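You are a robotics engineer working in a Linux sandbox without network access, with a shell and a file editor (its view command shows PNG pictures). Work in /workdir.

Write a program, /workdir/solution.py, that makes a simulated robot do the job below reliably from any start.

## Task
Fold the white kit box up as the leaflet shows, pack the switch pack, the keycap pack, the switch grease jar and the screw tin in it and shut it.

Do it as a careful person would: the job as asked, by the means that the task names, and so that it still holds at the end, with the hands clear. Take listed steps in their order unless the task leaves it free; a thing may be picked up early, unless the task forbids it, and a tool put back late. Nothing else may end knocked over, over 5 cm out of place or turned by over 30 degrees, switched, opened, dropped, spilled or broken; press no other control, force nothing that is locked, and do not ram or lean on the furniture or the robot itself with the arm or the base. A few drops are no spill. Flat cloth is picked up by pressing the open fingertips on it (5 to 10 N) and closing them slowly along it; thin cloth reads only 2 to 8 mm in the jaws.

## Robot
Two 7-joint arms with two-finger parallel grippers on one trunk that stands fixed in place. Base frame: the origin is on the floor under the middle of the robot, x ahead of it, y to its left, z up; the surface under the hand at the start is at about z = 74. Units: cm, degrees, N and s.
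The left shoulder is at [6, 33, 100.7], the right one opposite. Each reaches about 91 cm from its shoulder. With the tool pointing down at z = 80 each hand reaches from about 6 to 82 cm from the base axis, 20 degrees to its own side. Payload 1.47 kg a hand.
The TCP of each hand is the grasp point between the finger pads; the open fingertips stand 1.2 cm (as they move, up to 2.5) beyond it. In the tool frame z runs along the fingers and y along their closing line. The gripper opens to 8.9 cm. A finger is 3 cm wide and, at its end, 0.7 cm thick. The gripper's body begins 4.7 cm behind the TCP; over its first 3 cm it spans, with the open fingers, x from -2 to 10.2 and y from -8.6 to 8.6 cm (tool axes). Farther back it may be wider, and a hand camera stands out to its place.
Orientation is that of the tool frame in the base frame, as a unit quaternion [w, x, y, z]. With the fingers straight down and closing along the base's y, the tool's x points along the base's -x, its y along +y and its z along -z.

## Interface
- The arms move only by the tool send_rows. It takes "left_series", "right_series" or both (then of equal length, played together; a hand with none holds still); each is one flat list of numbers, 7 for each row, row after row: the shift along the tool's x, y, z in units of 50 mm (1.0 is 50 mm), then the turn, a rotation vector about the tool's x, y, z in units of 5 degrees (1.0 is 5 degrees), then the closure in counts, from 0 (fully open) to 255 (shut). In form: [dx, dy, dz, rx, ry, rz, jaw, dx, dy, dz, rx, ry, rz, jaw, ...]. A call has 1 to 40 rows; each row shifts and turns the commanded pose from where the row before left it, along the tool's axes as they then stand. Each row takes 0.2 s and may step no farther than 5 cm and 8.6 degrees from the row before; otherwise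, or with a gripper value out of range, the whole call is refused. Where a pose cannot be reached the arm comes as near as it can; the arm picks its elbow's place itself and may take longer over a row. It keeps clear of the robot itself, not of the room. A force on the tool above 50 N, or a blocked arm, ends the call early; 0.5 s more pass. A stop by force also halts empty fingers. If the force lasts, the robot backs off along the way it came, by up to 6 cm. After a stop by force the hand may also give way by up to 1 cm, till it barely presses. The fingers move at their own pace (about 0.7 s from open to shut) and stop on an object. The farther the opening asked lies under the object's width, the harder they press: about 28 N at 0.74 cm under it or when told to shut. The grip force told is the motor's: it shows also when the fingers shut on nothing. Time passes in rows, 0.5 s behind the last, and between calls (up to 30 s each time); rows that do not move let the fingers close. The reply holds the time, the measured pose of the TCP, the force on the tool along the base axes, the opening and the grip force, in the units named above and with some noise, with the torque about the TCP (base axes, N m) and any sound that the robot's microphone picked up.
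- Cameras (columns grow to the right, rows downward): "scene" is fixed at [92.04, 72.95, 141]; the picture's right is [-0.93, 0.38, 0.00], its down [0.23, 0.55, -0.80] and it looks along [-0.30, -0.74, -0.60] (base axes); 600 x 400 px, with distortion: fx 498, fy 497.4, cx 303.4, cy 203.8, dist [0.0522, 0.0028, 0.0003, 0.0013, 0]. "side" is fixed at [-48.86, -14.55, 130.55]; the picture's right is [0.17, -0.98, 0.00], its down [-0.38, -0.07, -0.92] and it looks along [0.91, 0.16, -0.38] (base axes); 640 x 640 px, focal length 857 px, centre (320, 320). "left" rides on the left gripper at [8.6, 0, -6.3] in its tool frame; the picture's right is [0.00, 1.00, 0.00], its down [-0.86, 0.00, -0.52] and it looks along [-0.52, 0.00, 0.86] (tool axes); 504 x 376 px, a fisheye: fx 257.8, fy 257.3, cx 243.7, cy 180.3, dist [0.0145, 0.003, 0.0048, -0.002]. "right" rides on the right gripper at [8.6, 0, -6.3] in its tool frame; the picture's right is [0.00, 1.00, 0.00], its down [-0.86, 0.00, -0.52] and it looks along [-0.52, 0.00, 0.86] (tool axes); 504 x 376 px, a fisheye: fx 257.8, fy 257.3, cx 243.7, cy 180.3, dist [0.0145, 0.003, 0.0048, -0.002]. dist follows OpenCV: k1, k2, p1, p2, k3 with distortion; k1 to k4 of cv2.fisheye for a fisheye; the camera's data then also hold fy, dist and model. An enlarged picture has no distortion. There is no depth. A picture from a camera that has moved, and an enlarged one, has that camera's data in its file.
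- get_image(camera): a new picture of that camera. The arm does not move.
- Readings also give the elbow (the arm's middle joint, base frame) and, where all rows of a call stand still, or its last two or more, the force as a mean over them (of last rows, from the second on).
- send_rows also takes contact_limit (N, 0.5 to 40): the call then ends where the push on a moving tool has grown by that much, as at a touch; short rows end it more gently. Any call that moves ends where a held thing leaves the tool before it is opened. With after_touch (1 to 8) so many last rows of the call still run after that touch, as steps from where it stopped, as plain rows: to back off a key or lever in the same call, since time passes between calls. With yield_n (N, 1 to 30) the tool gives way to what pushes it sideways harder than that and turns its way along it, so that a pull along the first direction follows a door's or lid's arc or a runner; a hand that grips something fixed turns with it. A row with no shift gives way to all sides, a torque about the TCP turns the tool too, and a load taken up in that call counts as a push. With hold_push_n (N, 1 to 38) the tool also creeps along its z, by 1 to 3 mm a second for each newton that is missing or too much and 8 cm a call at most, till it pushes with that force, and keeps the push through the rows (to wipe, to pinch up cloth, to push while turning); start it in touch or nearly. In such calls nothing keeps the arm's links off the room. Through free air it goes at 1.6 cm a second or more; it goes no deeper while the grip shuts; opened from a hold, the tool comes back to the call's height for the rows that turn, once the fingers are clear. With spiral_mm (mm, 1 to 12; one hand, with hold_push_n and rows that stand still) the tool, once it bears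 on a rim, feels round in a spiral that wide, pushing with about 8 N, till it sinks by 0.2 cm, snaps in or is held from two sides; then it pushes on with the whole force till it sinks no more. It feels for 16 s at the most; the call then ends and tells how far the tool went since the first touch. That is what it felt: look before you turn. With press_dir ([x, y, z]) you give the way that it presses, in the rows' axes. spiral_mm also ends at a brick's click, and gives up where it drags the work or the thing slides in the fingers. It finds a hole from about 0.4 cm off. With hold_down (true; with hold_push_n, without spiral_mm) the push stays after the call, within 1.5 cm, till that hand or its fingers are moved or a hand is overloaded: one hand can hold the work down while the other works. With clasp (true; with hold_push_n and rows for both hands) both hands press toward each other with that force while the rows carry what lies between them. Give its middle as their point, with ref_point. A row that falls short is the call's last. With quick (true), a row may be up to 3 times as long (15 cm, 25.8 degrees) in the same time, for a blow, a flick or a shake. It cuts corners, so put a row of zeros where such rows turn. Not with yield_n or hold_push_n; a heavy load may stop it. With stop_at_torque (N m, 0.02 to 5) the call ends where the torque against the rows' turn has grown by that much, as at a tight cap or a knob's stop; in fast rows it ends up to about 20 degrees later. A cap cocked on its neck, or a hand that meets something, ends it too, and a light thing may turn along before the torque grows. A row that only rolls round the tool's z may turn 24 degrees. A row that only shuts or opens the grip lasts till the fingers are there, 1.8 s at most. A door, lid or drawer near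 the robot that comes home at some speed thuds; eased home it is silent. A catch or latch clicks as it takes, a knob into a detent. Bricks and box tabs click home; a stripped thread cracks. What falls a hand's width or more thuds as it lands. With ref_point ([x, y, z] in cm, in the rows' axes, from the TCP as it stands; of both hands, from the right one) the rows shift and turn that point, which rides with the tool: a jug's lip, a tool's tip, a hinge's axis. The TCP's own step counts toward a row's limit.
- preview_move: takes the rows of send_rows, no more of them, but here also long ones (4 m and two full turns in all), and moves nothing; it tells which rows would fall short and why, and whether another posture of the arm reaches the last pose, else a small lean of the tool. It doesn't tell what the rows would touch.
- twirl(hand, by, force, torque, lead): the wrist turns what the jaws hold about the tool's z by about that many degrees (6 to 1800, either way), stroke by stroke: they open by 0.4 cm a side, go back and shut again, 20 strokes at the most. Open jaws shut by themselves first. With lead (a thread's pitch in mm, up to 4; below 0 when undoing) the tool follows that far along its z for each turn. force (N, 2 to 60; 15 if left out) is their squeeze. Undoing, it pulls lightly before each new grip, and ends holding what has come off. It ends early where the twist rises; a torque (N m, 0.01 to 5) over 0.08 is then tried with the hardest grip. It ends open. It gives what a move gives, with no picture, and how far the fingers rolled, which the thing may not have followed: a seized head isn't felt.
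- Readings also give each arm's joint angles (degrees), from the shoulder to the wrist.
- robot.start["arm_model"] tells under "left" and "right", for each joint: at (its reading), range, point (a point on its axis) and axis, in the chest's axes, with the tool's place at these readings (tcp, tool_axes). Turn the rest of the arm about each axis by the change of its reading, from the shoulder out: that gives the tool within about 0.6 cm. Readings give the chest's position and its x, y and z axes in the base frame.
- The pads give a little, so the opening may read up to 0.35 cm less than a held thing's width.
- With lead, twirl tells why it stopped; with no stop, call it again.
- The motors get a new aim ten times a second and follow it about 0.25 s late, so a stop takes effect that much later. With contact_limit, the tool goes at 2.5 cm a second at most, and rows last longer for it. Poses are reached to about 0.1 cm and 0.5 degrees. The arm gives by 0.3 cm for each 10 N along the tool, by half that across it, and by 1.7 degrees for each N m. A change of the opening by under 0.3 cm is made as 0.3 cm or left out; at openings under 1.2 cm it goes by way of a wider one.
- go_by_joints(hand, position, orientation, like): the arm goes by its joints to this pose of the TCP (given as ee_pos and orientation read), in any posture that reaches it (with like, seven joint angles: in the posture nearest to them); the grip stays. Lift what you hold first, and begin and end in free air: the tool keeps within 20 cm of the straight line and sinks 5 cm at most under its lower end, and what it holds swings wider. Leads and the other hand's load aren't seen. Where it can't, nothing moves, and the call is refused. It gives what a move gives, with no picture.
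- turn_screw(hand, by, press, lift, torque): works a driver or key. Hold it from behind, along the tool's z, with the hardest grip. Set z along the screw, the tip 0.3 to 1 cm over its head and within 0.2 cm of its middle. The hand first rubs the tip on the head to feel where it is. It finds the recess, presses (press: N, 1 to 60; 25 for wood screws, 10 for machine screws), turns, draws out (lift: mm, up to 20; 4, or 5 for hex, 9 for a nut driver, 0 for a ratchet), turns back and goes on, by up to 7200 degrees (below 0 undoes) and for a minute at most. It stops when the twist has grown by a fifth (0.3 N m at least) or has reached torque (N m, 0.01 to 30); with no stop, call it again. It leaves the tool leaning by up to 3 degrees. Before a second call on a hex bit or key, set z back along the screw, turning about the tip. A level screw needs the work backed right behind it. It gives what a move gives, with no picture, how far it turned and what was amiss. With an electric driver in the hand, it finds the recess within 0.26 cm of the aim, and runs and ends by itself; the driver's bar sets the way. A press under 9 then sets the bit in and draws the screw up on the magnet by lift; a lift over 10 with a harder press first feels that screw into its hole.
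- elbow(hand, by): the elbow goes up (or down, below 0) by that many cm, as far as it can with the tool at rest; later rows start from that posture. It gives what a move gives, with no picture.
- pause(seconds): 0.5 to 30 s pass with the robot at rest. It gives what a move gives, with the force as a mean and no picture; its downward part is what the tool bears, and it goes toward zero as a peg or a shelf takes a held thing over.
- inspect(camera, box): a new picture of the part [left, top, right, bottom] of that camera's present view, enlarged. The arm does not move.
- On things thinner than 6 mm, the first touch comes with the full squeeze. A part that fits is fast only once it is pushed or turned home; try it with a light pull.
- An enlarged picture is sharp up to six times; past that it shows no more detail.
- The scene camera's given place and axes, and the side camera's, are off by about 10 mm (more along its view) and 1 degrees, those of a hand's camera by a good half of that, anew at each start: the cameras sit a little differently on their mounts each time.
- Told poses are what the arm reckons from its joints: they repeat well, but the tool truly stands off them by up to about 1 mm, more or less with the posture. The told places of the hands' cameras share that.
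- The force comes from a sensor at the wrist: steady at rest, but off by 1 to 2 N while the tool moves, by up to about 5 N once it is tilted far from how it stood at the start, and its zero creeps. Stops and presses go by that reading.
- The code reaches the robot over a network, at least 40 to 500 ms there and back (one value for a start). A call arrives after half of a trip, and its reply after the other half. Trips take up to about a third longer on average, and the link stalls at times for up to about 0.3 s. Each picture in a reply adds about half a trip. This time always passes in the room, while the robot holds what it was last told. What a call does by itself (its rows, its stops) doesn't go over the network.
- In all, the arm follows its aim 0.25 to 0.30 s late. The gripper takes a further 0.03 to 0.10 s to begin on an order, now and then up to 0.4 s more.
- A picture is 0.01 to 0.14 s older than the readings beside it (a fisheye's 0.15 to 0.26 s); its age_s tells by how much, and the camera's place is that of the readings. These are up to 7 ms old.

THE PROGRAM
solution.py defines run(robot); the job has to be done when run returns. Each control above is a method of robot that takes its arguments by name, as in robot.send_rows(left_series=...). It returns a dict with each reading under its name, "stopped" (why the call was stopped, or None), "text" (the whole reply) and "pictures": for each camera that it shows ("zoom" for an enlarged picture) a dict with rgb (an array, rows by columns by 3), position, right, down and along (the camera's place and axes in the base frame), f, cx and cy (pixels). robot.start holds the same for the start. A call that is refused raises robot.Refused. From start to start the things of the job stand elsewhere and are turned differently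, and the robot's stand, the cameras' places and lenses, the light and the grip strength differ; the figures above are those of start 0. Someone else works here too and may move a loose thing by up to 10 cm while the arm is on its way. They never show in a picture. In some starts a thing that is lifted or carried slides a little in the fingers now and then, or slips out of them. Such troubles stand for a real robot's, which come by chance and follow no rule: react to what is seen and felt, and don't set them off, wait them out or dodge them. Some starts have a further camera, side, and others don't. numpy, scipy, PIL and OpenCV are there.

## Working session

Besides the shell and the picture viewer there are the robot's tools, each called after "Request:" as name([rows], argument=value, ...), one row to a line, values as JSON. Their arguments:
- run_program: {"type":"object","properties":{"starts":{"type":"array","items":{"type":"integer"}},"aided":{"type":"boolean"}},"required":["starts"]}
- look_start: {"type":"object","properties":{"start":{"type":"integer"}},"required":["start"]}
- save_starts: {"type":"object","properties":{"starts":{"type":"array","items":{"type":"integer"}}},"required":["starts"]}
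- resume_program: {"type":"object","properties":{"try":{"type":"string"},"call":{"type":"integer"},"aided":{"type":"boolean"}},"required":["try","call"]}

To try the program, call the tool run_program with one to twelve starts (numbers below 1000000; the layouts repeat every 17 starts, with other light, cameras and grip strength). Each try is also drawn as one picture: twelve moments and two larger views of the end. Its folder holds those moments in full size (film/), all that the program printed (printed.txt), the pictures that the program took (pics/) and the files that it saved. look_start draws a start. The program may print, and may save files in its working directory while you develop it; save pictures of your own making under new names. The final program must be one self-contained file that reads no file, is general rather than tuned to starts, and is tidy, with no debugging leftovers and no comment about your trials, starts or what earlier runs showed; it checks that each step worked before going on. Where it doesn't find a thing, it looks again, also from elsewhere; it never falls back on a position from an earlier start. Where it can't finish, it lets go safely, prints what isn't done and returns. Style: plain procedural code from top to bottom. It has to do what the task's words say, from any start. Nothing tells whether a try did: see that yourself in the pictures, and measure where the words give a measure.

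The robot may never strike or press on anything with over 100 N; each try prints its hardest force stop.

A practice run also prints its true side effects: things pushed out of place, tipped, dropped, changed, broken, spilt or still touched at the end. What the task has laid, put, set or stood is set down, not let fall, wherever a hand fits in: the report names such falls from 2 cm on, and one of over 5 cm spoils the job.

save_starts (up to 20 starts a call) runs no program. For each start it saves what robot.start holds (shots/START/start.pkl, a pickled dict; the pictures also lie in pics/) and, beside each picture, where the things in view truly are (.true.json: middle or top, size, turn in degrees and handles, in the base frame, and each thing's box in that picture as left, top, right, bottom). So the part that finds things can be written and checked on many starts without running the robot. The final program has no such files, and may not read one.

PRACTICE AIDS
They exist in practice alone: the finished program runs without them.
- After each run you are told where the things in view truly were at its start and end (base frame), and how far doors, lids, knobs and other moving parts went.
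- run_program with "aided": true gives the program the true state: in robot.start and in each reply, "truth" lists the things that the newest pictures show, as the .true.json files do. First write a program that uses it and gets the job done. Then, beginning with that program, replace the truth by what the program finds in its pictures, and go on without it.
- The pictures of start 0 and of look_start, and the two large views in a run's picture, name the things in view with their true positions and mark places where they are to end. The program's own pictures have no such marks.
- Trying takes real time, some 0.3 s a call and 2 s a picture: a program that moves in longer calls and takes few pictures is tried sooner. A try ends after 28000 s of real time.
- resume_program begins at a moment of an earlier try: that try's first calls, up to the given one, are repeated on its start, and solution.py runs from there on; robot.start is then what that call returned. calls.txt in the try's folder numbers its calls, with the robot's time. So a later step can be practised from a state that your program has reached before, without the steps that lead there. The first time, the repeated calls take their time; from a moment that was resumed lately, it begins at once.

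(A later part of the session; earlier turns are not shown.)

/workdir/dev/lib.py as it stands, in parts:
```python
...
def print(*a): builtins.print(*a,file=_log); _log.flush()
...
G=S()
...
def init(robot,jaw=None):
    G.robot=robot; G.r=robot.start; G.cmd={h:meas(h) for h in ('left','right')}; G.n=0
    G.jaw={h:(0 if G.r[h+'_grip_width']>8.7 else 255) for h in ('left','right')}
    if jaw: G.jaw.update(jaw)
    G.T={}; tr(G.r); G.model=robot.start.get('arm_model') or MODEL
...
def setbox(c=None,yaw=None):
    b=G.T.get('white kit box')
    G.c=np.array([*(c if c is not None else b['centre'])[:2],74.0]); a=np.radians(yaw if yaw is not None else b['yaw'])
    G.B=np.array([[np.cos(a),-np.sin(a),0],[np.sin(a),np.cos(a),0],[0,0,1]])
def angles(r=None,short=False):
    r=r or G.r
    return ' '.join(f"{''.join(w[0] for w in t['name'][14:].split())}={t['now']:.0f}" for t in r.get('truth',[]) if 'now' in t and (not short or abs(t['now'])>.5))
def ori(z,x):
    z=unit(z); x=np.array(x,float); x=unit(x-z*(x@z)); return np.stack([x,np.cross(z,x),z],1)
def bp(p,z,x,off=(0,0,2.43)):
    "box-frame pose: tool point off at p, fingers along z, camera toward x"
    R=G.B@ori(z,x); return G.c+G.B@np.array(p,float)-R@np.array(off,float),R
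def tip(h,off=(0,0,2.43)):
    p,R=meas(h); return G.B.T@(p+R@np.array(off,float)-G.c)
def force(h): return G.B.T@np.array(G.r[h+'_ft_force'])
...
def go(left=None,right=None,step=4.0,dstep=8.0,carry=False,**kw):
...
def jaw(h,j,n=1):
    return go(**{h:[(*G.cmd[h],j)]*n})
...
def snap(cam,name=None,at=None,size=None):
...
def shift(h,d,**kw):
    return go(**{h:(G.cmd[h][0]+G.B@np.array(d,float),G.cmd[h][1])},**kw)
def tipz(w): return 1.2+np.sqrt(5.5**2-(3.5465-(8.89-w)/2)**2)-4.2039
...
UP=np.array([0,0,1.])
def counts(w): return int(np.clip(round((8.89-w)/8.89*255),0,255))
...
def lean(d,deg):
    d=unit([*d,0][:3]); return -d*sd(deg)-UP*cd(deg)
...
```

```bash
cd /workdir; ls; ls runs | tail -5; wc dev/lib.py; cat dev/lib.py
```

```text
dev
pics
runs
shots
solution.py
start0
021_start7
022_start7
023_start7
024_start7
025_start7
  266  1382 19007 dev/lib.py
import numpy as np, json, cv2, time
from PIL import Image
from scipy.spatial.transform import Rotation as Rot
np.set_printoptions(precision=2,suppress=True,linewidth=200)
_log=open('log.txt','w')
import builtins
def print(*a): builtins.print(*a,file=_log); _log.flush()
class S: pass
G=S()
MODEL={'left': {'at': [50.99, -15.2, -24.07, 120.41, -6.44, 73.65, -150.36], 'range': [[-175.0, 175.0], [-116.0, 118.0], [-175.0, 175.0], [-3.0, 181.0], [-175.0, 175.0], [-95.0, 178.0], [-175.0, 175.0]], 'point': [[6.0, 33.0, 0.0], [6.0, 33.0, 0.0], [1.17, 38.97, 28.28], [5.74, 36.72, 29.53], [36.66, 20.23, 27.26], [36.66, 20.23, 27.26], [43.27, 16.49, 17.56]], 'axis': [[0.0, 0.0, -1.0], [0.7771, 0.6294, 0.0], [0.165, -0.2037, -0.965], [0.4619, 0.8805, -0.1069], [-0.8351, 0.4723, 0.282], [0.4925, 0.8703, 0.0007], [0.0001, -0.0009, 1.0]], 'slides': [False, False, False, False, False, False, False], 'tcp': [43.27, 16.51, 2.58], 'tool_axes':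 [[-1.0, -0.0024, 0.0001], [-0.0024, 1.0, 0.0009], [-0.0001, 0.0009, -1.0]]}, 'right': {'at': [66.04, -22.32, -38.94, 127.28, -14.62, 71.03, -145.87], 'range': [[-175.0, 175.0], [-116.0, 118.0], [-175.0, 175.0], [-3.0, 181.0], [-175.0, 175.0], [-95.0, 178.0], [-175.0, 175.0]], 'point': [[6.0, -33.0, 0.0], [6.0, -33.0, 0.0], [1.48, -43.17, 27.1], [6.03, -41.06, 28.66], [35.96, -23.14, 24.6], [35.96, -23.14, 24.6], [42.25, -18.88, 14.9]], 'axis': [[0.0, 0.0, 1.0], [-0.9138, 0.4061, 0.0], [-0.1542, -0.3471, 0.9251], [-0.4747, 0.8472, 0.2387], [0.7829, 0.5303, -0.3253], [-0.5609, 0.8279, 0.0], [-0.0002, -0.0002, -1.0]], 'slides': [False, False, False, False, False, False, False], 'tcp': [42.25, -18.89, -0.08], 'tool_axes': [[-1.0, 0.0003, 0.0002], [0.0003, 1.0, -0.0002], [-0.0002, -0.0002, -1.0]]}}
def unit(v):
    v=np.array(v,float); return v/np.linalg.norm(v)
def meas(h):
    q=G.r[h+'_orientation']; return np.array(G.r[h+'_ee_pos'],float), Rot.from_quat([q[1],q[2],q[3],q[0]]).as_matrix()
def init(robot,jaw=None):
    G.robot=robot; G.r=robot.start; G.cmd={h:meas(h) for h in ('left','right')}; G.n=0
    G.jaw={h:(0 if G.r[h+'_grip_width']>8.7 else 255) for h in ('left','right')}
    if jaw: G.jaw.update(jaw)
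    G.T={}; tr(G.r); G.model=robot.start.get('arm_model') or MODEL
def tr(r):
    for t in r.get('truth',[]) or []: G.T[t['name'].replace('white kit box ','')]=t
def setbox(c=None,yaw=None):
    b=G.T.get('white kit box')
    G.c=np.array([*(c if c is not None else b['centre'])[:2],74.0]); a=np.radians(yaw if yaw is not None else b['yaw'])
    G.B=np.array([[np.cos(a),-np.sin(a),0],[np.sin(a),np.cos(a),0],[0,0,1]])
def angles(r=None,short=False):
    r=r or G.r
    return ' '.join(f"{''.join(w[0] for w in t['name'][14:].split())}={t['now']:.0f}" for t in r.get('truth',[]) if 'now' in t and (not short or abs(t['now'])>.5))
def ori(z,x):
    z=unit(z); x=np.array(x,float); x=unit(x-z*(x@z)); return np.stack([x,np.cross(z,x),z],1)
def bp(p,z,x,off=(0,0,2.43)):
    "box-frame pose: tool point off at p, fingers along z, camera toward x"
    R=G.B@ori(z,x); return G.c+G.B@np.array(p,float)-R@np.array(off,float),R
def tip(h,off=(0,0,2.43)):
    p,R=meas(h); return G.B.T@(p+R@np.array(off,float)-G.c)
def force(h): return G.B.T@np.array(G.r[h+'_ft_force'])
def rows_for(h,poses,step,dstep):
    p,R=G.cmd[h]; out=[]; jaw=G.jaw[h]
    for w in poses:
        p2,R2=w[0],w[1]; j=w[2] if len(w)>2 else jaw
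        rv=Rot.from_matrix(R.T@R2).as_rotvec()
        n=max(1,int(np.ceil(np.linalg.norm(p2-p)/step-1e-6)),int(np.ceil(np.degrees(np.linalg.norm(rv))/dstep-1e-6)))
        for k in range(1,n+1): out.append((p+(p2-p)*k/n,R@Rot.from_rotvec(rv*k/n).as_matrix(),j))
        p,R,jaw=p2,R2,j
    return out
def go(left=None,right=None,step=4.0,dstep=8.0,carry=False,**kw):
    P={h:rows_for(h,v if isinstance(v,list) else [v],step,dstep) for h,v in (('left',left),('right',right)) if v is not None}
    n=max(len(v) for v in P.values())
    for v in P.values(): v+= [v[-1]]*(n-len(v))
    a=0
    while a<n:
        args={}; P0={}
        for h,v in P.items():
            p,R=G.cmd[h]; s=[]; P0[h]=[(p,R,0)]+v[a:a+40]
            for p2,R2,j in v[a:a+40]:
                s+=[*(R.T@(p2-p)/5),*(np.degrees(Rot.from_matrix(R.T@R2).as_rotvec())/5),j]; p,R=p2,R2; G.jaw[h]=j
            G.cmd[h]=(p,R); args[h+'_series']=[float(x) for x in s]
        G.r=G.robot.send_rows(**args,**kw); tr(G.r); why=G.r['stopped'] or ''
        extra=[l for l in G.r['text'].split('\n') if not l.startswith(('time_s','left_','right_','chest','left joints','right joints','stops so far'))]
        extra=[e for e in extra if 'as much as was asked' not in e]
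        if extra: print('   >>',[e[:130] for e in extra])
        if why or 'hold_push_n' in kw or 'yield_n' in kw:
            for h in P:
                G.cmd[h]=meas(h)
                if 'on the row' in why:
                    m=G.cmd[h][0]; best=None
                    for (p1,R1,_),(p2,R2,_) in zip(P0[h],P0[h][1:]):
                        d=p2-p1; t=np.clip((m-p1)@d/(d@d+1e-9),0,1); e=np.linalg.norm(p1+t*d-m)
                        if best is None or e<best[0]: best=(e,p1+t*d,R1@Rot.from_rotvec(t*Rot.from_matrix(R1.T@R2).as_rotvec()).as_matrix())
                    G.cmd[h]=best[1:]
        if 'left the tool' in why and not carry:
            a+=int(why.split('row ')[1].split()[0])-1
            h=list(P)[0]; rest=rows_for(h,[P[h][a]],step,dstep); P[h][a:a+1]=rest; n=len(P[h]); continue
        if why: break
        a+=40
    return G.r
def jaw(h,j,n=1):
    return go(**{h:[(*G.cmd[h],j)]*n})
def joints(h,pose,like=None):
    q=Rot.from_matrix(pose[1]).as_quat(); kw={} if like is None else dict(like=list(like))
    G.r=G.robot.go_by_joints(hand=h,position=[float(x) for x in pose[0]],orientation=[float(x) for x in (q[3],q[0],q[1],q[2])],**kw); G.cmd[h]=pose
def snap(cam,name=None,at=None,size=None):
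    if at is None: r=G.robot.get_image(camera=cam); p=r['pictures'][cam]
    else:
        c=G.cams[cam]; d=G.c+G.B@np.array(at,float)-np.array(c['position']); z=d@np.array(c['along'])
        x=c['cx']+c['f']*(d@np.array(c['right']))/z; y=c['cy']+c['f']*(d@np.array(c['down']))/z; s=c['f']*size/2/z
        H,W=c['shape']; r=G.robot.inspect(camera=cam,box=[int(max(0,x-s)),int(max(0,y-s*H/W)),int(min(W,x+s)),int(min(H,y+s*H/W))]); p=r['pictures']['zoom']
    tr(r); G.n+=1
    im=p['rgb'].copy(); cv2.putText(im,f'{G.n} {name or ""}',(5,18),0,.6,(255,0,0),2)
    Image.fromarray(im).save(f's{G.n:02d}.png'); print('snap',G.n,name,angles(r)); return p
def st(h,tag=''):
    p,R=meas(h); print(tag,h,'tip',tip(h),'F',force(h),'w',G.r[h+'_grip_width'],angles(None,True))
CAMS={0: {'scene': {'position': [92.04, 72.95, 141.0], 'right': [-0.9259, 0.3778, 0.0], 'down': [0.2262, 0.5545, -0.8009], 'along': [-0.3025, -0.7415, -0.5988], 'f': 498.0, 'cx': 303.4, 'cy': 203.8, 'shape': [400, 600]}, 'side': {'position': [-48.86, -14.55, 130.55], 'right': [0.1734, -0.9849, 0.0], 'down': [-0.3773, -0.0664, -0.9237], 'along': [0.9097, 0.1602, -0.3831], 'f': 856.7, 'cx': 320.0, 'cy': 320.0, 'shape': [640, 640]}}, 1: {'scene': {'position': [73.55, 65.93, 157.61], 'right': [-0.9989, 0.0474, 0.0], 'down': [0.0338, 0.7122, -0.7011], 'along': [-0.0332, -0.7003, -0.713], 'f': 539.4, 'cx': 303.4, 'cy': 203.8, 'shape': [400, 600]}, 'side': {'position': [-19.93, -7.65, 106.82], 'right': [0.0342, -0.9994, 0.0], 'down': [-0.2458, -0.0084, -0.9693], 'along': [0.9687, 0.0332, -0.246], 'f': 704.9, 'cx': 320.0, 'cy': 320.0, 'shape': [640, 640]}}, 7: {'scene': {'position': [80.98, 75.87, 140.42], 'right': [-0.9669, 0.2553, 0.0], 'down': [0.1445, 0.5472, -0.8244], 'along': [-0.2105, -0.7971, -0.566], 'f': 539.4, 'cx':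 303.4, 'cy': 203.8, 'shape': [400, 600]}, 'side': {'position': [108.36, 153.15, 141.48], 'right': [-0.9521, 0.3059, 0.0], 'down': [0.0957, 0.2979, -0.9498], 'along': [-0.2906, -0.9043, -0.3129], 'f': 879.2, 'cx': 320.0, 'cy': 320.0, 'shape': [640, 640]}}, 10: {'scene': {'position': [86.95, 111.95, 150.37], 'right': [-0.9858, 0.1679, 0.0], 'down': [0.0816, 0.4794, -0.8738], 'along': [-0.1467, -0.8614, -0.4863], 'f': 539.4, 'cx': 303.4, 'cy': 203.8, 'shape': [400, 600]}, 'side': {'position': [-13.68, 13.27, 126.57], 'right': [-0.0563, -0.9984, 0.0], 'down': [-0.4863, 0.0274, -0.8734], 'along': [0.872, -0.0492, -0.487], 'f': 641.2, 'cx': 320.0, 'cy': 320.0, 'shape': [640, 640]}}, 13: {'scene': {'position': [11.05, -39.19, 160.68], 'right': [0.7989, -0.6015, 0.0], 'down': [-0.505, -0.6707, -0.5433], 'along': [0.3268, 0.434, -0.8395], 'f': 485.3, 'cx': 303.4, 'cy': 203.8, 'shape': [400, 600]}, 'side': {'position': [11.7, 75.97, 125.17], 'right': [-0.8834, -0.4685, 0.0], 'down': [-0.2089, 0.394, -0.8951], 'along': [0.4194, -0.7907, -0.446], 'f': 758.8, 'cx': 320.0, 'cy': 320.0, 'shape': [640, 640]}}}
G.cams=CAMS[7]
def rotm(a,t):
    K=np.array([[0,-a[2],a[1]],[a[2],0,-a[0]],[-a[1],a[0],0]]); return np.eye(3)+np.sin(t)*K+(1-np.cos(t))*K@K
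def fk(h,q):
    m=G.model[h]; R=np.eye(3); t=np.zeros(3); P=[];A=[]
    for i in range(7):
        a=unit(m['axis'][i]); p=np.array(m['point'][i]); P.append(R@p+t); A.append(R@a)
        Ri=rotm(a,np.radians(q[i]-m['at'][i])); t=t+R@(p-Ri@p); R=R@Ri
    o=np.array([0,0,100.7])
    return R@np.array(m['tcp'])+t+o, R@np.array(m['tool_axes']).T, np.array(P)+o, np.array(A)
def ik(h,pose,q,n=60):
    q=np.array(q,float)
    for k in range(n):
        p,R,P,A=fk(h,q); e=np.r_[pose[0]-p,20*Rot.from_matrix(pose[1]@R.T).as_rotvec()]
        if np.linalg.norm(e)<.02: break
        J=np.vstack([np.cross(A,p-P).T,20*A.T]); dq=np.degrees(J.T@np.linalg.solve(J@J.T+4*np.eye(6),e))
        q+=dq*min(1,12/np.abs(dq).max())
    return q,np.linalg.norm(e)
def path(h,pose):
    "poses to pose, rolling the way that keeps the last joint in range"
    p,R=G.cmd[h]; q=np.array(G.r[h+'_joint angles'],float)
    sw=Rot.align_vectors([pose[1][:,2]],[R[:,2]])[0].as_rotvec(); R1=Rot.from_rotvec(sw).as_matrix()@R
    roll=Rot.from_matrix(R1.T@pose[1]).as_rotvec()[2]
    best=None
    for r in (roll,roll-np.sign(roll)*2*np.pi):
        n=int(max(2,abs(r)/.13,np.linalg.norm(pose[0]-p)/4,np.linalg.norm(sw)/.1)*1.15)+1
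        W=[(p+(pose[0]-p)*k/n,Rot.from_rotvec(sw*k/n).as_matrix()@R@rotm((0,0,1),r*k/n)) for k in range(1,n+1)]
        qq=q
        for w in W[::3]+[W[-1]]: qq,e=ik(h,w,qq,8)
        if best is None or abs(qq[6])<best[0]: best=(abs(qq[6]),W)
        if abs(qq[6])<160: break
    return best[1]
def travel(left=None,right=None):
    r=go(**{h:path(h,v) for h,v in (('left',left),('right',right)) if v is not None},step=4.9,dstep=8.5)
    return r
def sync(h):
    go(**{h:[G.cmd[h]]*2}); want=G.cmd[h]; G.cmd[h]=meas(h); go(**{h:[want]*2})
def press(h,d=.3,**kw):
    p,R=G.cmd[h]; go(**{h:(p-[0,0,6],R)},step=.4,contact_limit=2.5); go(**{h:(G.cmd[h][0]-[0,0,d],R)})
def shift(h,d,**kw):
    return go(**{h:(G.cmd[h][0]+G.B@np.array(d,float),G.cmd[h][1])},**kw)
def tipz(w): return 1.2+np.sqrt(5.5**2-(3.5465-(8.89-w)/2)**2)-4.2039
def sd(a): return np.sin(np.radians(a))
def cd(a): return np.cos(np.radians(a))
def bx():
    b=G.T['white kit box']; return G.B.T@(np.array(b['centre'])-G.c), b['yaw']
def give(h):
    p,R,P,A=fk(h,G.r[h+'_joint angles']); J=np.cross(A,p-P).T
    return J@J.T/80000+.0175*np.eye(3)
def hold(h,n):
    d=-unit(give(h)@UP); R=G.cmd[h][1]
    go(**{h:[G.cmd[h]]*5},hold_push_n=float(n*-d[2]),hold_down=True,press_dir=[float(x) for x in R.T@d])
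UP=np.array([0,0,1.])
def counts(w): return int(np.clip(round((8.89-w)/8.89*255),0,255))
def truebox():
    "box frame from the truth"
    G.r=G.robot.get_image(camera='side'); tr(G.r); r=G.r
    T={t['name'].replace('white kit box ',''):t for t in r['truth']}
    ax=[np.array(t['pivot'][:2]) for n,t in T.items() if n in('right side','left side')]
    b=T['white kit box']; yaw=b['yaw']
    if len(ax)==2:
        d=np.array(T['right side']['pivot'])-np.array(T['left side']['pivot']); yaw=np.degrees(np.arctan2(d[1],d[0]))
    setbox(b['centre'],yaw); G.r=G.robot.pause(seconds=.5); print('box',b['centre'],round(yaw,1),angles(r,True))
def lean(d,deg):
    d=unit([*d,0][:3]); return -d*sd(deg)-UP*cd(deg)
def rebase(h):
    G.cmd[h]=meas(h)
def up(h,d=2):
    rebase(h); shift(h,(0,0,d),step=1); rebase(h)
def settle(h):
    want=G.cmd[h]; rebase(h); e=np.linalg.norm(want[0]-G.cmd[h][0])
    if e>.3: print('   settle',h,round(e,2))
    if e>.03: go(**{h:[want]})
def hover(h,pose,z=12):
    p,R=G.cmd[h]; zt=74+z
    if p[2]<zt: go(**{h:(np.array([p[0],p[1],zt]),R)})
    travel(**{h:(np.array([*pose[0][:2],max(zt,pose[0][2])]),pose[1])}); go(**{h:[pose,pose]},step=3); settle(h)
def holdat(h,at,d,deg,cam,w=0,n=25):
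    if G.jaw[h]!=counts(w): jaw(h,counts(w))
    hover(h,bp((*at,2.2),lean(d,deg),cam,(0,0,tipz(w)))); press(h,.1); hold(h,n); st(h,'hold')
def prise(h,H,e,L,cam,push=14,top=62,w=5,tl=5):
    H=np.array([*H,0.]); e=np.array([*e,0.]); z=lean(e,tl); off=(0,w/2*np.sign(ori(z,cam)[:,1]@e),tipz(w))
    def P(r,k): return bp(H+e*r+UP*k,z,cam,off)
    def s(tag): print('  ',tag,'pad',tip(h,off),'F',force(h),angles(None,True))
    if G.jaw[h]!=counts(w): jaw(h,counts(w))
    hover(h,P(L+.8,1)); go(**{h:P(L+.8,-.25)},step=.3,contact_limit=2); h0=tip(h,off)[2]+.02
    go(**{h:[P(L+.8,h0),P(L-push/16,h0),P(L-push/16,h0)]},step=.3); s('in')
    Le=(tip(h,off)-H)@e
    k=L-push/16-Le
    for a0,a1 in ((0,20),(20,top)):
        go(**{h:[P((Le+k)*cd(b),h0+(Le+k/3)*sd(b)+min(.1,b/60)) for b in np.arange(a0+3,a1+1,3)]},step=.4); s(a1)
    go(**{h:P(L+1.2,L*sd(top)+.8)},step=1.5); s('off')
def overfold(h,H,e,r,cam,a0,a1,tl=25,back=70):
    H=np.array([*H,0.]); e=np.array([*e,0.]); z=lean(e,tl); off=(0,0,2.43-.55)
    def Q(a,r=r): return bp(H+UP*.15+r*(e*cd(a)+UP*sd(a))+(.75-.15)*(e*sd(a)-UP*cd(a)),z,cam,off)
    p0=bp(H+e*(r+3.2)+UP*.95,z,cam,off)
    go(**{h:[(*bp(H+e*(r+3.2)+UP*5,z,cam,off),255),p0]},step=1.5)
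    go(**{h:[Q(a,r+max(0,50-a)/25) for a in np.arange(a0,a1,5)]+[Q(a1)]*2},step=.6); st(h,'over')
    go(**{h:[Q(a) for a in np.arange(a1,back,-8)]+[bp(H+e*(r+.5)+UP*7,z,cam,off)]},step=1.5); st(h,'back')
def ear(h,s,f,a1=135,r=4.0,tl=8,zt=.8):
    z=lean((s,0),tl); cam=(s,0,0); H=np.array([s*10.15,f*5.83,0])
    def Q(a,extra=0):
        d=np.array([-s*sd(a),f*cd(a),0]); n=np.array([s*cd(a),f*sd(a),0])
        c=np.array([s*1.2*np.clip((90-a)/25,-1,1),f*1.0,0])
        return bp(H+r*d+n*(.15+extra)+c+UP*zt,z,cam)
    hover(h,Q(0,2.2),10)
    for a0,a2 in ((0,45),(45,90),(90,a1)):
        go(**{h:[Q(a) for a in np.arange(a0,a2,7)]+[Q(a2)]*2},step=.8); st(h,f'ear{a2}')
    go(**{h:[Q(a) for a in np.arange(a1,60,-10)]},step=1.5); shift(h,(0,0,8),step=2); st(h,'off')
def mark(name):
    G.robot.pause(seconds=.5); print('MARK',name,G.r['time_s'],dict(c=G.c[:2].round(2).tolist(),yaw=round(float(np.degrees(np.arctan2(G.B[1,0],G.B[0,0]))),2),jaw=G.jaw))
def crease(h,H,e,L,cam,top,push=9,Fn=3.3,roll=(0,0,0),back=75,first=52):
    H=np.array([*H,0.]); e=np.array([*e,0.]); z=unit(-UP-np.array(roll)); R=ori(z,cam)
    off=(-1.5*np.sign(R[:,0]@e),0,2.43)
    def P(r,k,F=np.zeros(3)):
        p,R=bp(H+e*r+UP*k,z,cam,off); return p-C@G.B@F,R
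    def s(tag): print('  ',tag,'pad',tip(h,off),'F',force(h),angles(None,True))
    D=lambda a:e*cd(a)+UP*sd(a); N=lambda a:e*sd(a)-UP*cd(a)
    if G.jaw[h]!=255: jaw(h,255)
    C=np.zeros((3,3)); hover(h,P(L+.45,.9)); C=give(h)
    go(**{h:P(L+.45,-.7)},step=.25,contact_limit=3); h0=tip(h,off)[2]; rebase(h)
    go(**{h:[P(L+.45,h0-.03,3*UP)]*2}); h0=tip(h,off)[2]; s('press')
    go(**{h:[P(L-.05,h0,3*e+3*UP)]+[P(L-.1,h0,push*e+3*UP)]*2},step=.2); s('in')
    H=H+e*((tip(h,off)-H)@e-L+.1)
    go(**{h:[P((L-.1)*cd(a)+.1*sd(a),h0+(L-.1)*sd(a)+.1*(1-cd(a)),push*D(a)+Fn*min(1,a/15)*N(a)) for a in np.arange(0,first+1,4)]},step=.5); s(first)
    if force(h)@D(first)<3: print('FAILED'); go(**{h:P(L+1,L+2)}); return False
    go(**{h:[P(L*cd(first)+1,L*sd(first)-.3),P(L+.6,L*sd(22)),P(L+.6,.4)]},step=1); s('down')
    drop=L*sd(22)-.4; r=L*sd(62)-drop
    def over(a):
        q=min(L-.9,r+(a-90)/40); return P(q*cd(a)+.15*sd(a),.15+q*sd(a)-.15*cd(a),N(a)*Fn*L/q)
    go(**{h:[P(L*cd(a)+.15*sd(a),L*sd(a)-drop,e*Fn*1.6) for a in range(22,63,5)]+[over(a) for a in np.arange(90,top,5)]+[over(top)]*2},step=.6); s(top)
    go(**{h:[over(a) for a in np.arange(top,90,-10)]+[P(L*cd(back)+1,r),P(L*cd(back)+1,L+2)]},step=1.5); s('off')
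    return True
def carrybox(goal,yaw,ang=72):
    h='right'; z=lean((1,0),90-ang); cam=(0,-1,0)
    P=lambda r: bp((10.15+r*cd(ang),0,.15+r*sd(ang)),z,cam)
    jaw(h,counts(4)); hover(h,P(7),8); go(right=P(2.4),step=1.5); jaw(h,255); st(h,'grip')
    setbox(goal,yaw); go(right=[P(2.4)]*2,step=.8,dstep=2,carry=True); st(h,'moved')
    jaw(h,counts(4)); go(right=P(10),step=2)
def goalpose(corner,yaw,lat=16.5,dep=10):
    U=np.array([cd(yaw),sd(yaw)]); V=np.array([-U[1],U[0]]); return np.array(corner)-lat*U+dep*V,yaw
def park(h,s):
    up(h); go(**{h:bp((14*s,0,18),lean((s,0),10),(s,0,0))})
def qs(): print('q',G.r['left_joint angles'],G.r['right_joint angles'])
def frontwall(u=-2.0,A1=80,w0=4.6,snaps=(150,180,181,215,270),stop=0):
    h='left'; e=np.array([0,-1.,0]); cam=(-1,0,0); O=np.array([u,-6.16,.15]); C=give(h)
    sy=np.sign(ori(-UP,cam)[:,1]@-e)
    def P(p,lam,y,zb=0,w=0,F=np.zeros(3)):
        q,R=bp(p,lean(e,lam),cam,(0,sy*(w/2+y),tipz(w)-zb)); return q-C@G.B@F,R,counts(w)
    D=lambda a:e*cd(a)+UP*sd(a); N=lambda a:e*sd(a)-UP*cd(a)
    def s(tag):
        print('  ',tag,'tip',tip(h),'F',force(h),'w',G.r[h+'_grip_width'],angles(None,True))
        if tag in snaps: snap('scene',str(tag),(0,-3,4),26)
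    def chain(A,a,r):
        c=np.interp(a-A,[0,20,65,180],[0,10,13,90]); return O+4.78*D(A)+.69*D(a-c)+r*D(a)+.15*N(a)
    hover(h,P(O+e*11.2+UP*-.3,40,.65,.8)[:2],8); C=give(h)
    go(left=[P(O+10.05*D(a)+.15*N(a),40,.65,.8,F=2*D(a)+2.5*N(a)*min(1,a/10)) for a in range(0,51,5)],step=1); s(50)
    lam=lambda a: np.interp(a,[60,100,140,170,200],[40,16,-8,-8,0])
    def Q(a):
        F=np.interp(a,[60,100,130],[2.5,1.5,0])*N(a)+UP*np.interp(a,[60,100,120,180],[1,5,8,6.5])
        return P(chain(min(A1,a-19),a,np.interp(a,[60,80],[3.8,3.6])),lam(a),np.interp(a,[100,180],[.6,.3]),np.interp(a,[100,180],[.2,0]),F=F)
    for a0,a1 in ((65,100),(105,125),(130,150),(155,180)):
        go(left=[Q(a) for a in range(a0,a1+1,5)],step=1); s(a1)
    if stop==180: return
    go(left=[P(chain(A1,180,3.6-.3*w/w0),lam(180),.3,0,w,F=UP*6.5) for w in np.linspace(.9,w0,9)]+[P(chain(A1,180,3.3),lam(180),.3,0,w0,F=UP*6.5)]*2,step=1); s(181)
    def T(a):
        A=np.interp(a,[195,225],[A1,90]); p=chain(A,a,3.6); out=(O+4.78*D(A))[1]-.15-np.interp(a,[190,205],[.4,0])
        w=p[1]-out-np.interp(a,[180,200],[.3,0]); w=min(w,w0)
        return P(p,lam(a),np.interp(a,[180,200],[.3,0]),0,w,F=UP*np.interp(a,[180,230,260],[6.5,4,0]))
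    for a0,a1 in ((185,200),(205,215),(220,240),(245,260)):
        go(left=[T(a) for a in range(a0,a1+1,5)],step=1); s(a1)
    p=P(np.array([u,-5.82,1.4]),0,0,0,0); go(left=[p]*4); s(270)
    jaw(h,counts(3)); s('open'); shift(h,(0,0,9),step=1.5); s('off')
```

```bash
cd /workdir; diff <(cat dev/lib.py) solution.py; cat dev/mk.sh; cat dev/mont.py
```

```text
266a267,281
> def run(robot):
>     init(robot,dict(left=255,right=255)); setbox((40.0,-10.5),-135.7)
>     h='left'; e=np.array([0,-1.,0]); cam=(-1,0,0); sy=np.sign(ori(-UP,cam)[:,1]@-e)
>     def s(tag): print('  ',tag,'tip',tip(h),'F',force(h),'w',G.r[h+'_grip_width'],G.r[h+'_gripper_force'],angles(None,True))
>     G.cmd[h]=bp((-2,-5.82,1.4),-UP,cam)
>     def P(lam,z):
>         w=G.r[h+'_grip_width']; return bp((-2,-6.33,z),lean(e,lam),cam,(0,-sy*w/2,tipz(w)))
>     go(left=[P(0,2.0)]*2); s('level')
>     go(left=[P(0,2.4)]*2); s('up')
>     go(left=[P(0,2.8)]*2); s('up')
>     for lam in (6,12,0,-8,0):
>         go(left=[P(lam,2.4)]*2,dstep=2); s(lam)
>     snap('scene','rock',(0,-3,4),26)
>     go(left=[P(0,1.9)]*2); s('down')
>     jaw(h,counts(3)); s('open'); shift(h,(0,0,9),step=1.5); s('off');snap('scene','rock',(0,-3,4),26)
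#!/bin/bash
cat /workdir/dev/lib.py - > /workdir/solution.py
import sys,glob,os
from PIL import Image
run=sorted(glob.glob('/workdir/runs/*'))[-1] if len(sys.argv)<2 or sys.argv[1]=='-' else glob.glob(f'/workdir/runs/{sys.argv[1]}*')[0]
fs=sorted(glob.glob(run+'/s[0-9]*.png'))
cols=int(sys.argv[2]) if len(sys.argv)>2 else 3
w=int(sys.argv[3]) if len(sys.argv)>3 else 500
if len(sys.argv)>4: fs=[fs[int(k)-1] for k in sys.argv[4].split(',')]
ims=[Image.open(f) for f in fs]; ims=[i.resize((w,int(i.height*w/i.width)),Image.LANCZOS) for i in ims]
rows=[ims[k:k+cols] for k in range(0,len(ims),cols)]
W=Image.new('RGB',(w*cols,sum(max(i.height for i in r) for r in rows) or 1)); y=0
for r in rows:
    for k,i in enumerate(r): W.paste(i,(k*w,y))
    y+=max(i.height for i in r)
W.save('/workdir/dev/m.png'); print(run)
```

Request:
resume_program(try="025_start7", call=133, aided=true)

```text
start 7: the program ran to its end; ended at 268 s after 13 calls; force stops 0; side effects: parts box is still touched; picture: runs/026_start7/film.png
truly, at the start (base frame, cm): white kit box middle [44.2, -10.4, 74.1], turned -136.0 degrees; switch pack middle [61.3, 1.4, 74.9], turned -37.0 degrees; white kit box inside top [44.3, -10.5, 74.3], turned -136.0 degrees; keycap pack middle [64.4, 8.9, 74.8], turned 129.0 degrees; switch grease jar middle [72.3, 13.4, 75.0], turned -65.0 degrees; screw tin middle [78.7, 18.2, 74.8], turned -49.0 degrees; white kit box right back ear middle [41.2, -25.3, 74.1], turned to 0.0 degrees (shut 90.0, open 0.0); white kit box back wall middle [50.2, -16.5, 74.1], turned to -0.0 degrees (shut 90.0, open 0.0); white kit box right side middle [35.2, -19.2, 74.1], turned to 0.0 degrees (shut 90.0, open 0.0); white kit box right lid wing middle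 [47.8, -30.5, 74.1], turned to 0.0 degrees (shut 90.0, open 0.0); white kit box lid middle [55.8, -22.3, 74.1], turned to -0.0 degrees (shut 90.0, open 0.0); white kit box front wall middle [38.2, -4.3, 74.1], turned to -0.0 degrees (shut 90.0, open 0.0); white kit box right front ear middle [29.1, -12.9, 74.1], turned to -0.0 degrees (shut 90.0, open 0.0); white kit box wall top middle [36.3, -2.3, 74.1], turned to -0.0 degrees (shut 90.0, open 0.0); white kit box left back ear middle [59.1, -7.7, 74.1], turned to 0.0 degrees (shut 90.0, open 0.0); white kit box left side middle [53.2, -1.6, 74.1], turned to 0.0 degrees (shut 90.0, open 0.0)
truly, at the end (base frame, cm): white kit box middle [40.0, -10.6, 74.1], turned -136.0 degrees; switch pack middle [61.3, 1.4, 74.9], turned -37.0 degrees; white kit box inside top [40.1, -10.7, 74.3], turned -136.0 degrees; keycap pack middle [64.4, 8.9, 74.8], turned 129.0 degrees; switch grease jar middle [72.3, 13.4, 75.0], turned -65.0 degrees; screw tin middle [78.7, 18.2, 74.8], turned -49.0 degrees; white kit box back wall middle [46.0, -16.7, 74.2], turned to 0.6 degrees (shut 90.0, open 0.0); white kit box right back ear middle [38.9, -20.9, 76.9], turned to 72.2 degrees (shut 90.0, open 0.0); white kit box inner wall middle [35.2, -5.7, 79.4], turned to 59.4 degrees (shut 90.0, open 0.0); white kit box left back ear middle [50.3, -9.7, 76.9], turned to 73.5 degrees (shut 90.0, open 0.0); white kit box wall top middle [33.6, -4.1, 78.3], turned to 49.6 degrees (shut 90.0, open 0.0); white kit box right side middle [32.5, -17.9, 76.5], turned to 81.6 degrees (shut 90.0, open 0.0); white kit box front wall middle [34.6, -5.1, 76.0], turned to 51.5 degrees (shut 90.0, open 0.0); white kit box left front ear middle [41.1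, -0.7, 76.9], turned to 80.8 degrees (shut 90.0, open 0.0); white kit box left side middle [47.5, -3.2, 76.5], turned to 81.6 degrees (shut 90.0, open 0.0); white kit box right front ear middle [30.1, -11.4, 76.9], turned to 80.8 degrees (shut 90.0, open 0.0)
truly, parts that move: white kit box right back ear turns from 90 (shut) to 0 (open) degrees: 0 at the start, 0 to 72.3 on the way, 72.2 at the end; white kit box back wall turns from 90 (shut) to 0 (open) degrees: -0 at the start, -0 to 3.6 on the way, 0.6 at the end; white kit box right side turns from 90 (shut) to 0 (open) degrees: 0 at the start, 0 to 91.2 on the way, 81.6 at the end; white kit box right lid wing turns from 90 (shut) to 0 (open) degrees: 0 at the start, 0 to 0 on the way, 0 at the end; white kit box lid turns from 90 (shut) to 0 (open) degrees: -0 at the start, -0.1 to -0 on the way, -0.1 at the end; white kit box front wall turns from 90 (shut) to 0 (open) degrees: -0 at the start, -0 to 90.6 on the way, 51.5 at the end; white kit box right front ear turns from 90 (shut) to 0 (open) degrees: -0 at the start, -0 to 113.6 on the way, 80.8 at the end; white kit box wall top turns from 90 (shut) to 0 (open) degrees: -0 at the start, -0 to 97.8 on the way, 49.6 at the end
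```

```bash
cd /workdir; cat runs/025*/log.txt; echo; cat runs/026*/log.txt; python3 dev/mont.py - 2 600
```

```text
hold right tip [0.96 3.04 1.  ] F [-0.68 -2.55 31.6 ] w 0.0 rbe=72 lbe=74 rs=73 ls=73 rfe=72 lfe=72
   50 tip [ -1.98 -12.61   6.77] F [-1.66 -2.85 -0.8 ] w 0.0 iw=9 wt=10 rbe=72 fw=42 lbe=74 rs=73 lfe=72 ls=73
   100 tip [-1.93 -7.07  8.73] F [-0.75 -2.34  3.7 ] w 0.0 iw=12 wt=26 rbe=72 fw=70 lbe=74 lfe=81 rs=68 ls=68
   125 tip [-1.98 -5.39  8.34] F [-0.06 -1.06  6.  ] w 0.0 iw=15 wt=38 rbe=72 fw=76 lfe=84 lbe=74 rs=68 rfe=84
   150 tip [-1.95 -3.93  7.32] F [-0.07 -0.21  7.  ] w 0.0 iw=15 wt=53 rbe=72 fw=81 lfe=99 lbe=74 rs=70 rfe=99 ls=70
snap 1 150 iw=15 bw=0 wt=53 rbe=72 fw=81 lfe=99 lbe=74 rs=70 rfe=99 ls=70
   180 tip [-1.95 -2.92  5.85] F [ 0.73  3.62 10.5 ] w 0.0 iw=16 wt=69 fw=86 rbe=72 lfe=114 lbe=74 rs=81 ls=80 rfe=114
snap 2 180 iw=16 wt=70 bw=0 fw=86 rbe=72 lfe=114 lbe=74 rs=81 ls=81 rfe=113
   181 tip [-1.96 -5.65  5.62] F [-0.02  1.56  6.8 ] w 4.64 wt=79 iw=15 fw=82 rbe=72 lfe=107 lbe=74 rs=85 rfe=107 ls=85
snap 3 181 wt=79 iw=15 bw=0 fw=82 rbe=72 lfe=107 lbe=74 rs=85 rfe=107 ls=85
   200 tip [-1.94 -4.88  4.19] F [-0.23  1.62  6.3 ] w 4.48 wt=93 iw=16 fw=84 lfe=97 rbe=72 lbe=74 rfe=89 rs=91 ls=92
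   215 tip [-1.95 -4.61  3.35] F [-0.43  0.28  7.1 ] w 3.96 wt=92 iw=31 fw=87 lfe=90 rbe=72 lbe=74 rfe=89 ls=90 rs=90
snap 4 215 wt=92 iw=31 fw=87 bw=0 lfe=90 rbe=72 lbe=74 rfe=89 ls=90 rs=90
   240 tip [-1.96 -4.88  2.38] F [-0.12 -1.7   8.4 ] w 2.84 wt=98 iw=45 fw=89 lfe=90 rbe=72 lbe=74 rfe=90 ls=90 rs=90
   260 tip [-1.98 -5.26  1.95] F [-0.23  1.06  7.5 ] w 2.12 wt=97 iw=62 fw=89 lfe=90 rbe=72 lbe=74 rfe=90 ls=90 rs=90
   270 tip [-1.98 -5.3   1.95] F [0.42 5.73 8.6 ] w 2.04 wt=94 iw=66 fw=89 lfe=90 rbe=72 lbe=74 rfe=90 ls=90 rs=90
snap 5 270 wt=94 iw=66 fw=89 bw=0 lfe=90 rbe=72 lbe=74 rfe=90 ls=90 rs=90
   open tip [-1.95 -5.24  2.11] F [-0.52  1.76  2.4 ] w 3.04 wt=92 iw=58 fw=88 lfe=90 rbe=72 lbe=74 rfe=90 ls=89 rs=90
   off tip [-1.95 -5.8  10.41] F [ 0.07  0.35 -0.4 ] w 3.0 iw=34 rbe=72 wt=55 lbe=74 rs=73 fw=50 lfe=73 ls=73
q [117.3, 34.0, -74.4, 117.9, 39.2, 58.6, 67.0] [17.5, 19.2, -2.0, 129.3, 35.6, 51.9, 33.4]
snap 6 end bw=0 iw=34 rbe=72 wt=55 lbe=74 rs=73 fw=50 lfe=73 ls=73 l=-0
MARK over 254.3 {'c': [40.0, -10.5], 'yaw': -135.7, 'jaw': {'left': 169, 'right': 255}}

   level tip [-1.95 -5.28  1.98] F [-0.59  1.83 -2.4 ] w 2.04 24.0 wt=93 iw=67 fw=89 lfe=90 rbe=72 lbe=74 rfe=90 ls=90 rs=90
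   up tip [-1.96 -5.29  2.25] F [-0.53  3.03 -4.9 ] w 1.92 21.1 wt=89 iw=73 fw=89 bw=2 lfe=90 rbe=72 lbe=74 rfe=90 ls=90 rs=90
   up tip [-1.96 -5.35  2.7 ] F [-0.86  1.26 -5.3 ] w 1.64 27.7 wt=80 iw=87 fw=89 bw=4 lfe=90 rbe=72 lbe=74 rfe=90 rs=89 ls=89
   6 tip [-1.96 -5.57  2.37] F [-1.2  0.2 -4.7] w 1.28 21.9 wt=72 iw=102 fw=89 bw=2 lfe=90 rbe=72 lbe=74 rfe=90 rs=88 ls=88
   12 tip [-1.94 -5.56  2.18] F [ -0.31   8.27 -12.1 ] w 1.44 25.2 wt=69 iw=102 fw=89 bw=1 lfe=90 rbe=72 lbe=74 rfe=90 rs=88 ls=88
   0 tip [-1.94 -5.67  2.32] F [ 1.08 -1.33 -3.3 ] w 1.24 19.8 wt=71 iw=104 fw=89 bw=1 lfe=90 rbe=72 lbe=74 rfe=90 rs=88 ls=88
   -8 tip [-1.95 -5.66  2.61] F [ 1.27 -5.71  4.  ] w 1.36 22.1 wt=69 iw=106 fw=91 bw=2 lfe=91 rbe=72 lbe=74 rfe=91 rs=88 ls=88
   0 tip [-1.99 -5.78  2.27] F [-0.26 -1.56 -4.7 ] w 0.92 26.9 wt=67 iw=113 fw=90 bw=1 lfe=90 rbe=72 lbe=74 rfe=90 rs=88 ls=88
snap 1 rock wt=67 iw=113 fw=90 bw=1 lfe=90 rbe=72 lbe=74 rfe=90 rs=88 ls=88
   down tip [-1.98 -5.79  2.22] F [ 0.17 -2.69  2.9 ] w 0.92 27.6 wt=67 iw=113 fw=90 bw=1 lfe=90 rbe=72 lbe=74 rfe=90 rs=88 ls=88
   open tip [-1.99 -5.75  2.31] F [-0.59  1.97  1.4 ] w 3.04 0.7 wt=69 iw=89 fw=88 bw=1 lfe=89 rbe=72 lbe=74 rfe=89 rs=88 ls=88
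   off tip [-1.94 -5.91 10.91] F [ 0.14 -0.28 -0.1 ] w 3.0 0.1 bw=1 rbe=72 iw=59 lbe=74 wt=50 rs=82 fw=52 lfe=81 ls=82 rfe=81
snap 2 rock bw=1 rbe=72 iw=59 lbe=74 wt=50 rs=82 fw=52 lfe=81 ls=82 rfe=81
/workdir/runs/026_start7
```

```bash
cd /workdir; dev/mk.sh <<'E'
def run(robot):
    init(robot,dict(left=255,right=255)); setbox((40.0,-10.5),-135.7)
    h='left'; e=np.array([0,-1.,0]); cam=(-1,0,0); sy=np.sign(ori(-UP,cam)[:,1]@-e)
    def s(tag): print('  ',tag,'tip',tip(h),'F',force(h),'w',G.r[h+'_grip_width'],G.r[h+'_gripper_force'],angles(None,True))
    G.cmd[h]=bp((-2,-5.82,1.4),-UP,cam)
    def P(lam,z):
        w=G.r[h+'_grip_width']; return bp((-2,-6.33,z),lean(e,lam),cam,(0,-sy*w/2,tipz(w)))
    for z in (2.4,2.8,3.1,3.1): go(left=[P(0,z)]*3); s(z)
    for z in (2.4,1.9,1.5,1.2,.9,.6): go(left=[P(0,z)]*3); s(z)
    snap('scene','rock',(0,-3,4),26)
    jaw(h,counts(3)); s('open'); shift(h,(0,0,9),step=1.5); s('off');snap('scene','rock',(0,-3,4),26)
E
```

```text
(no output)
```

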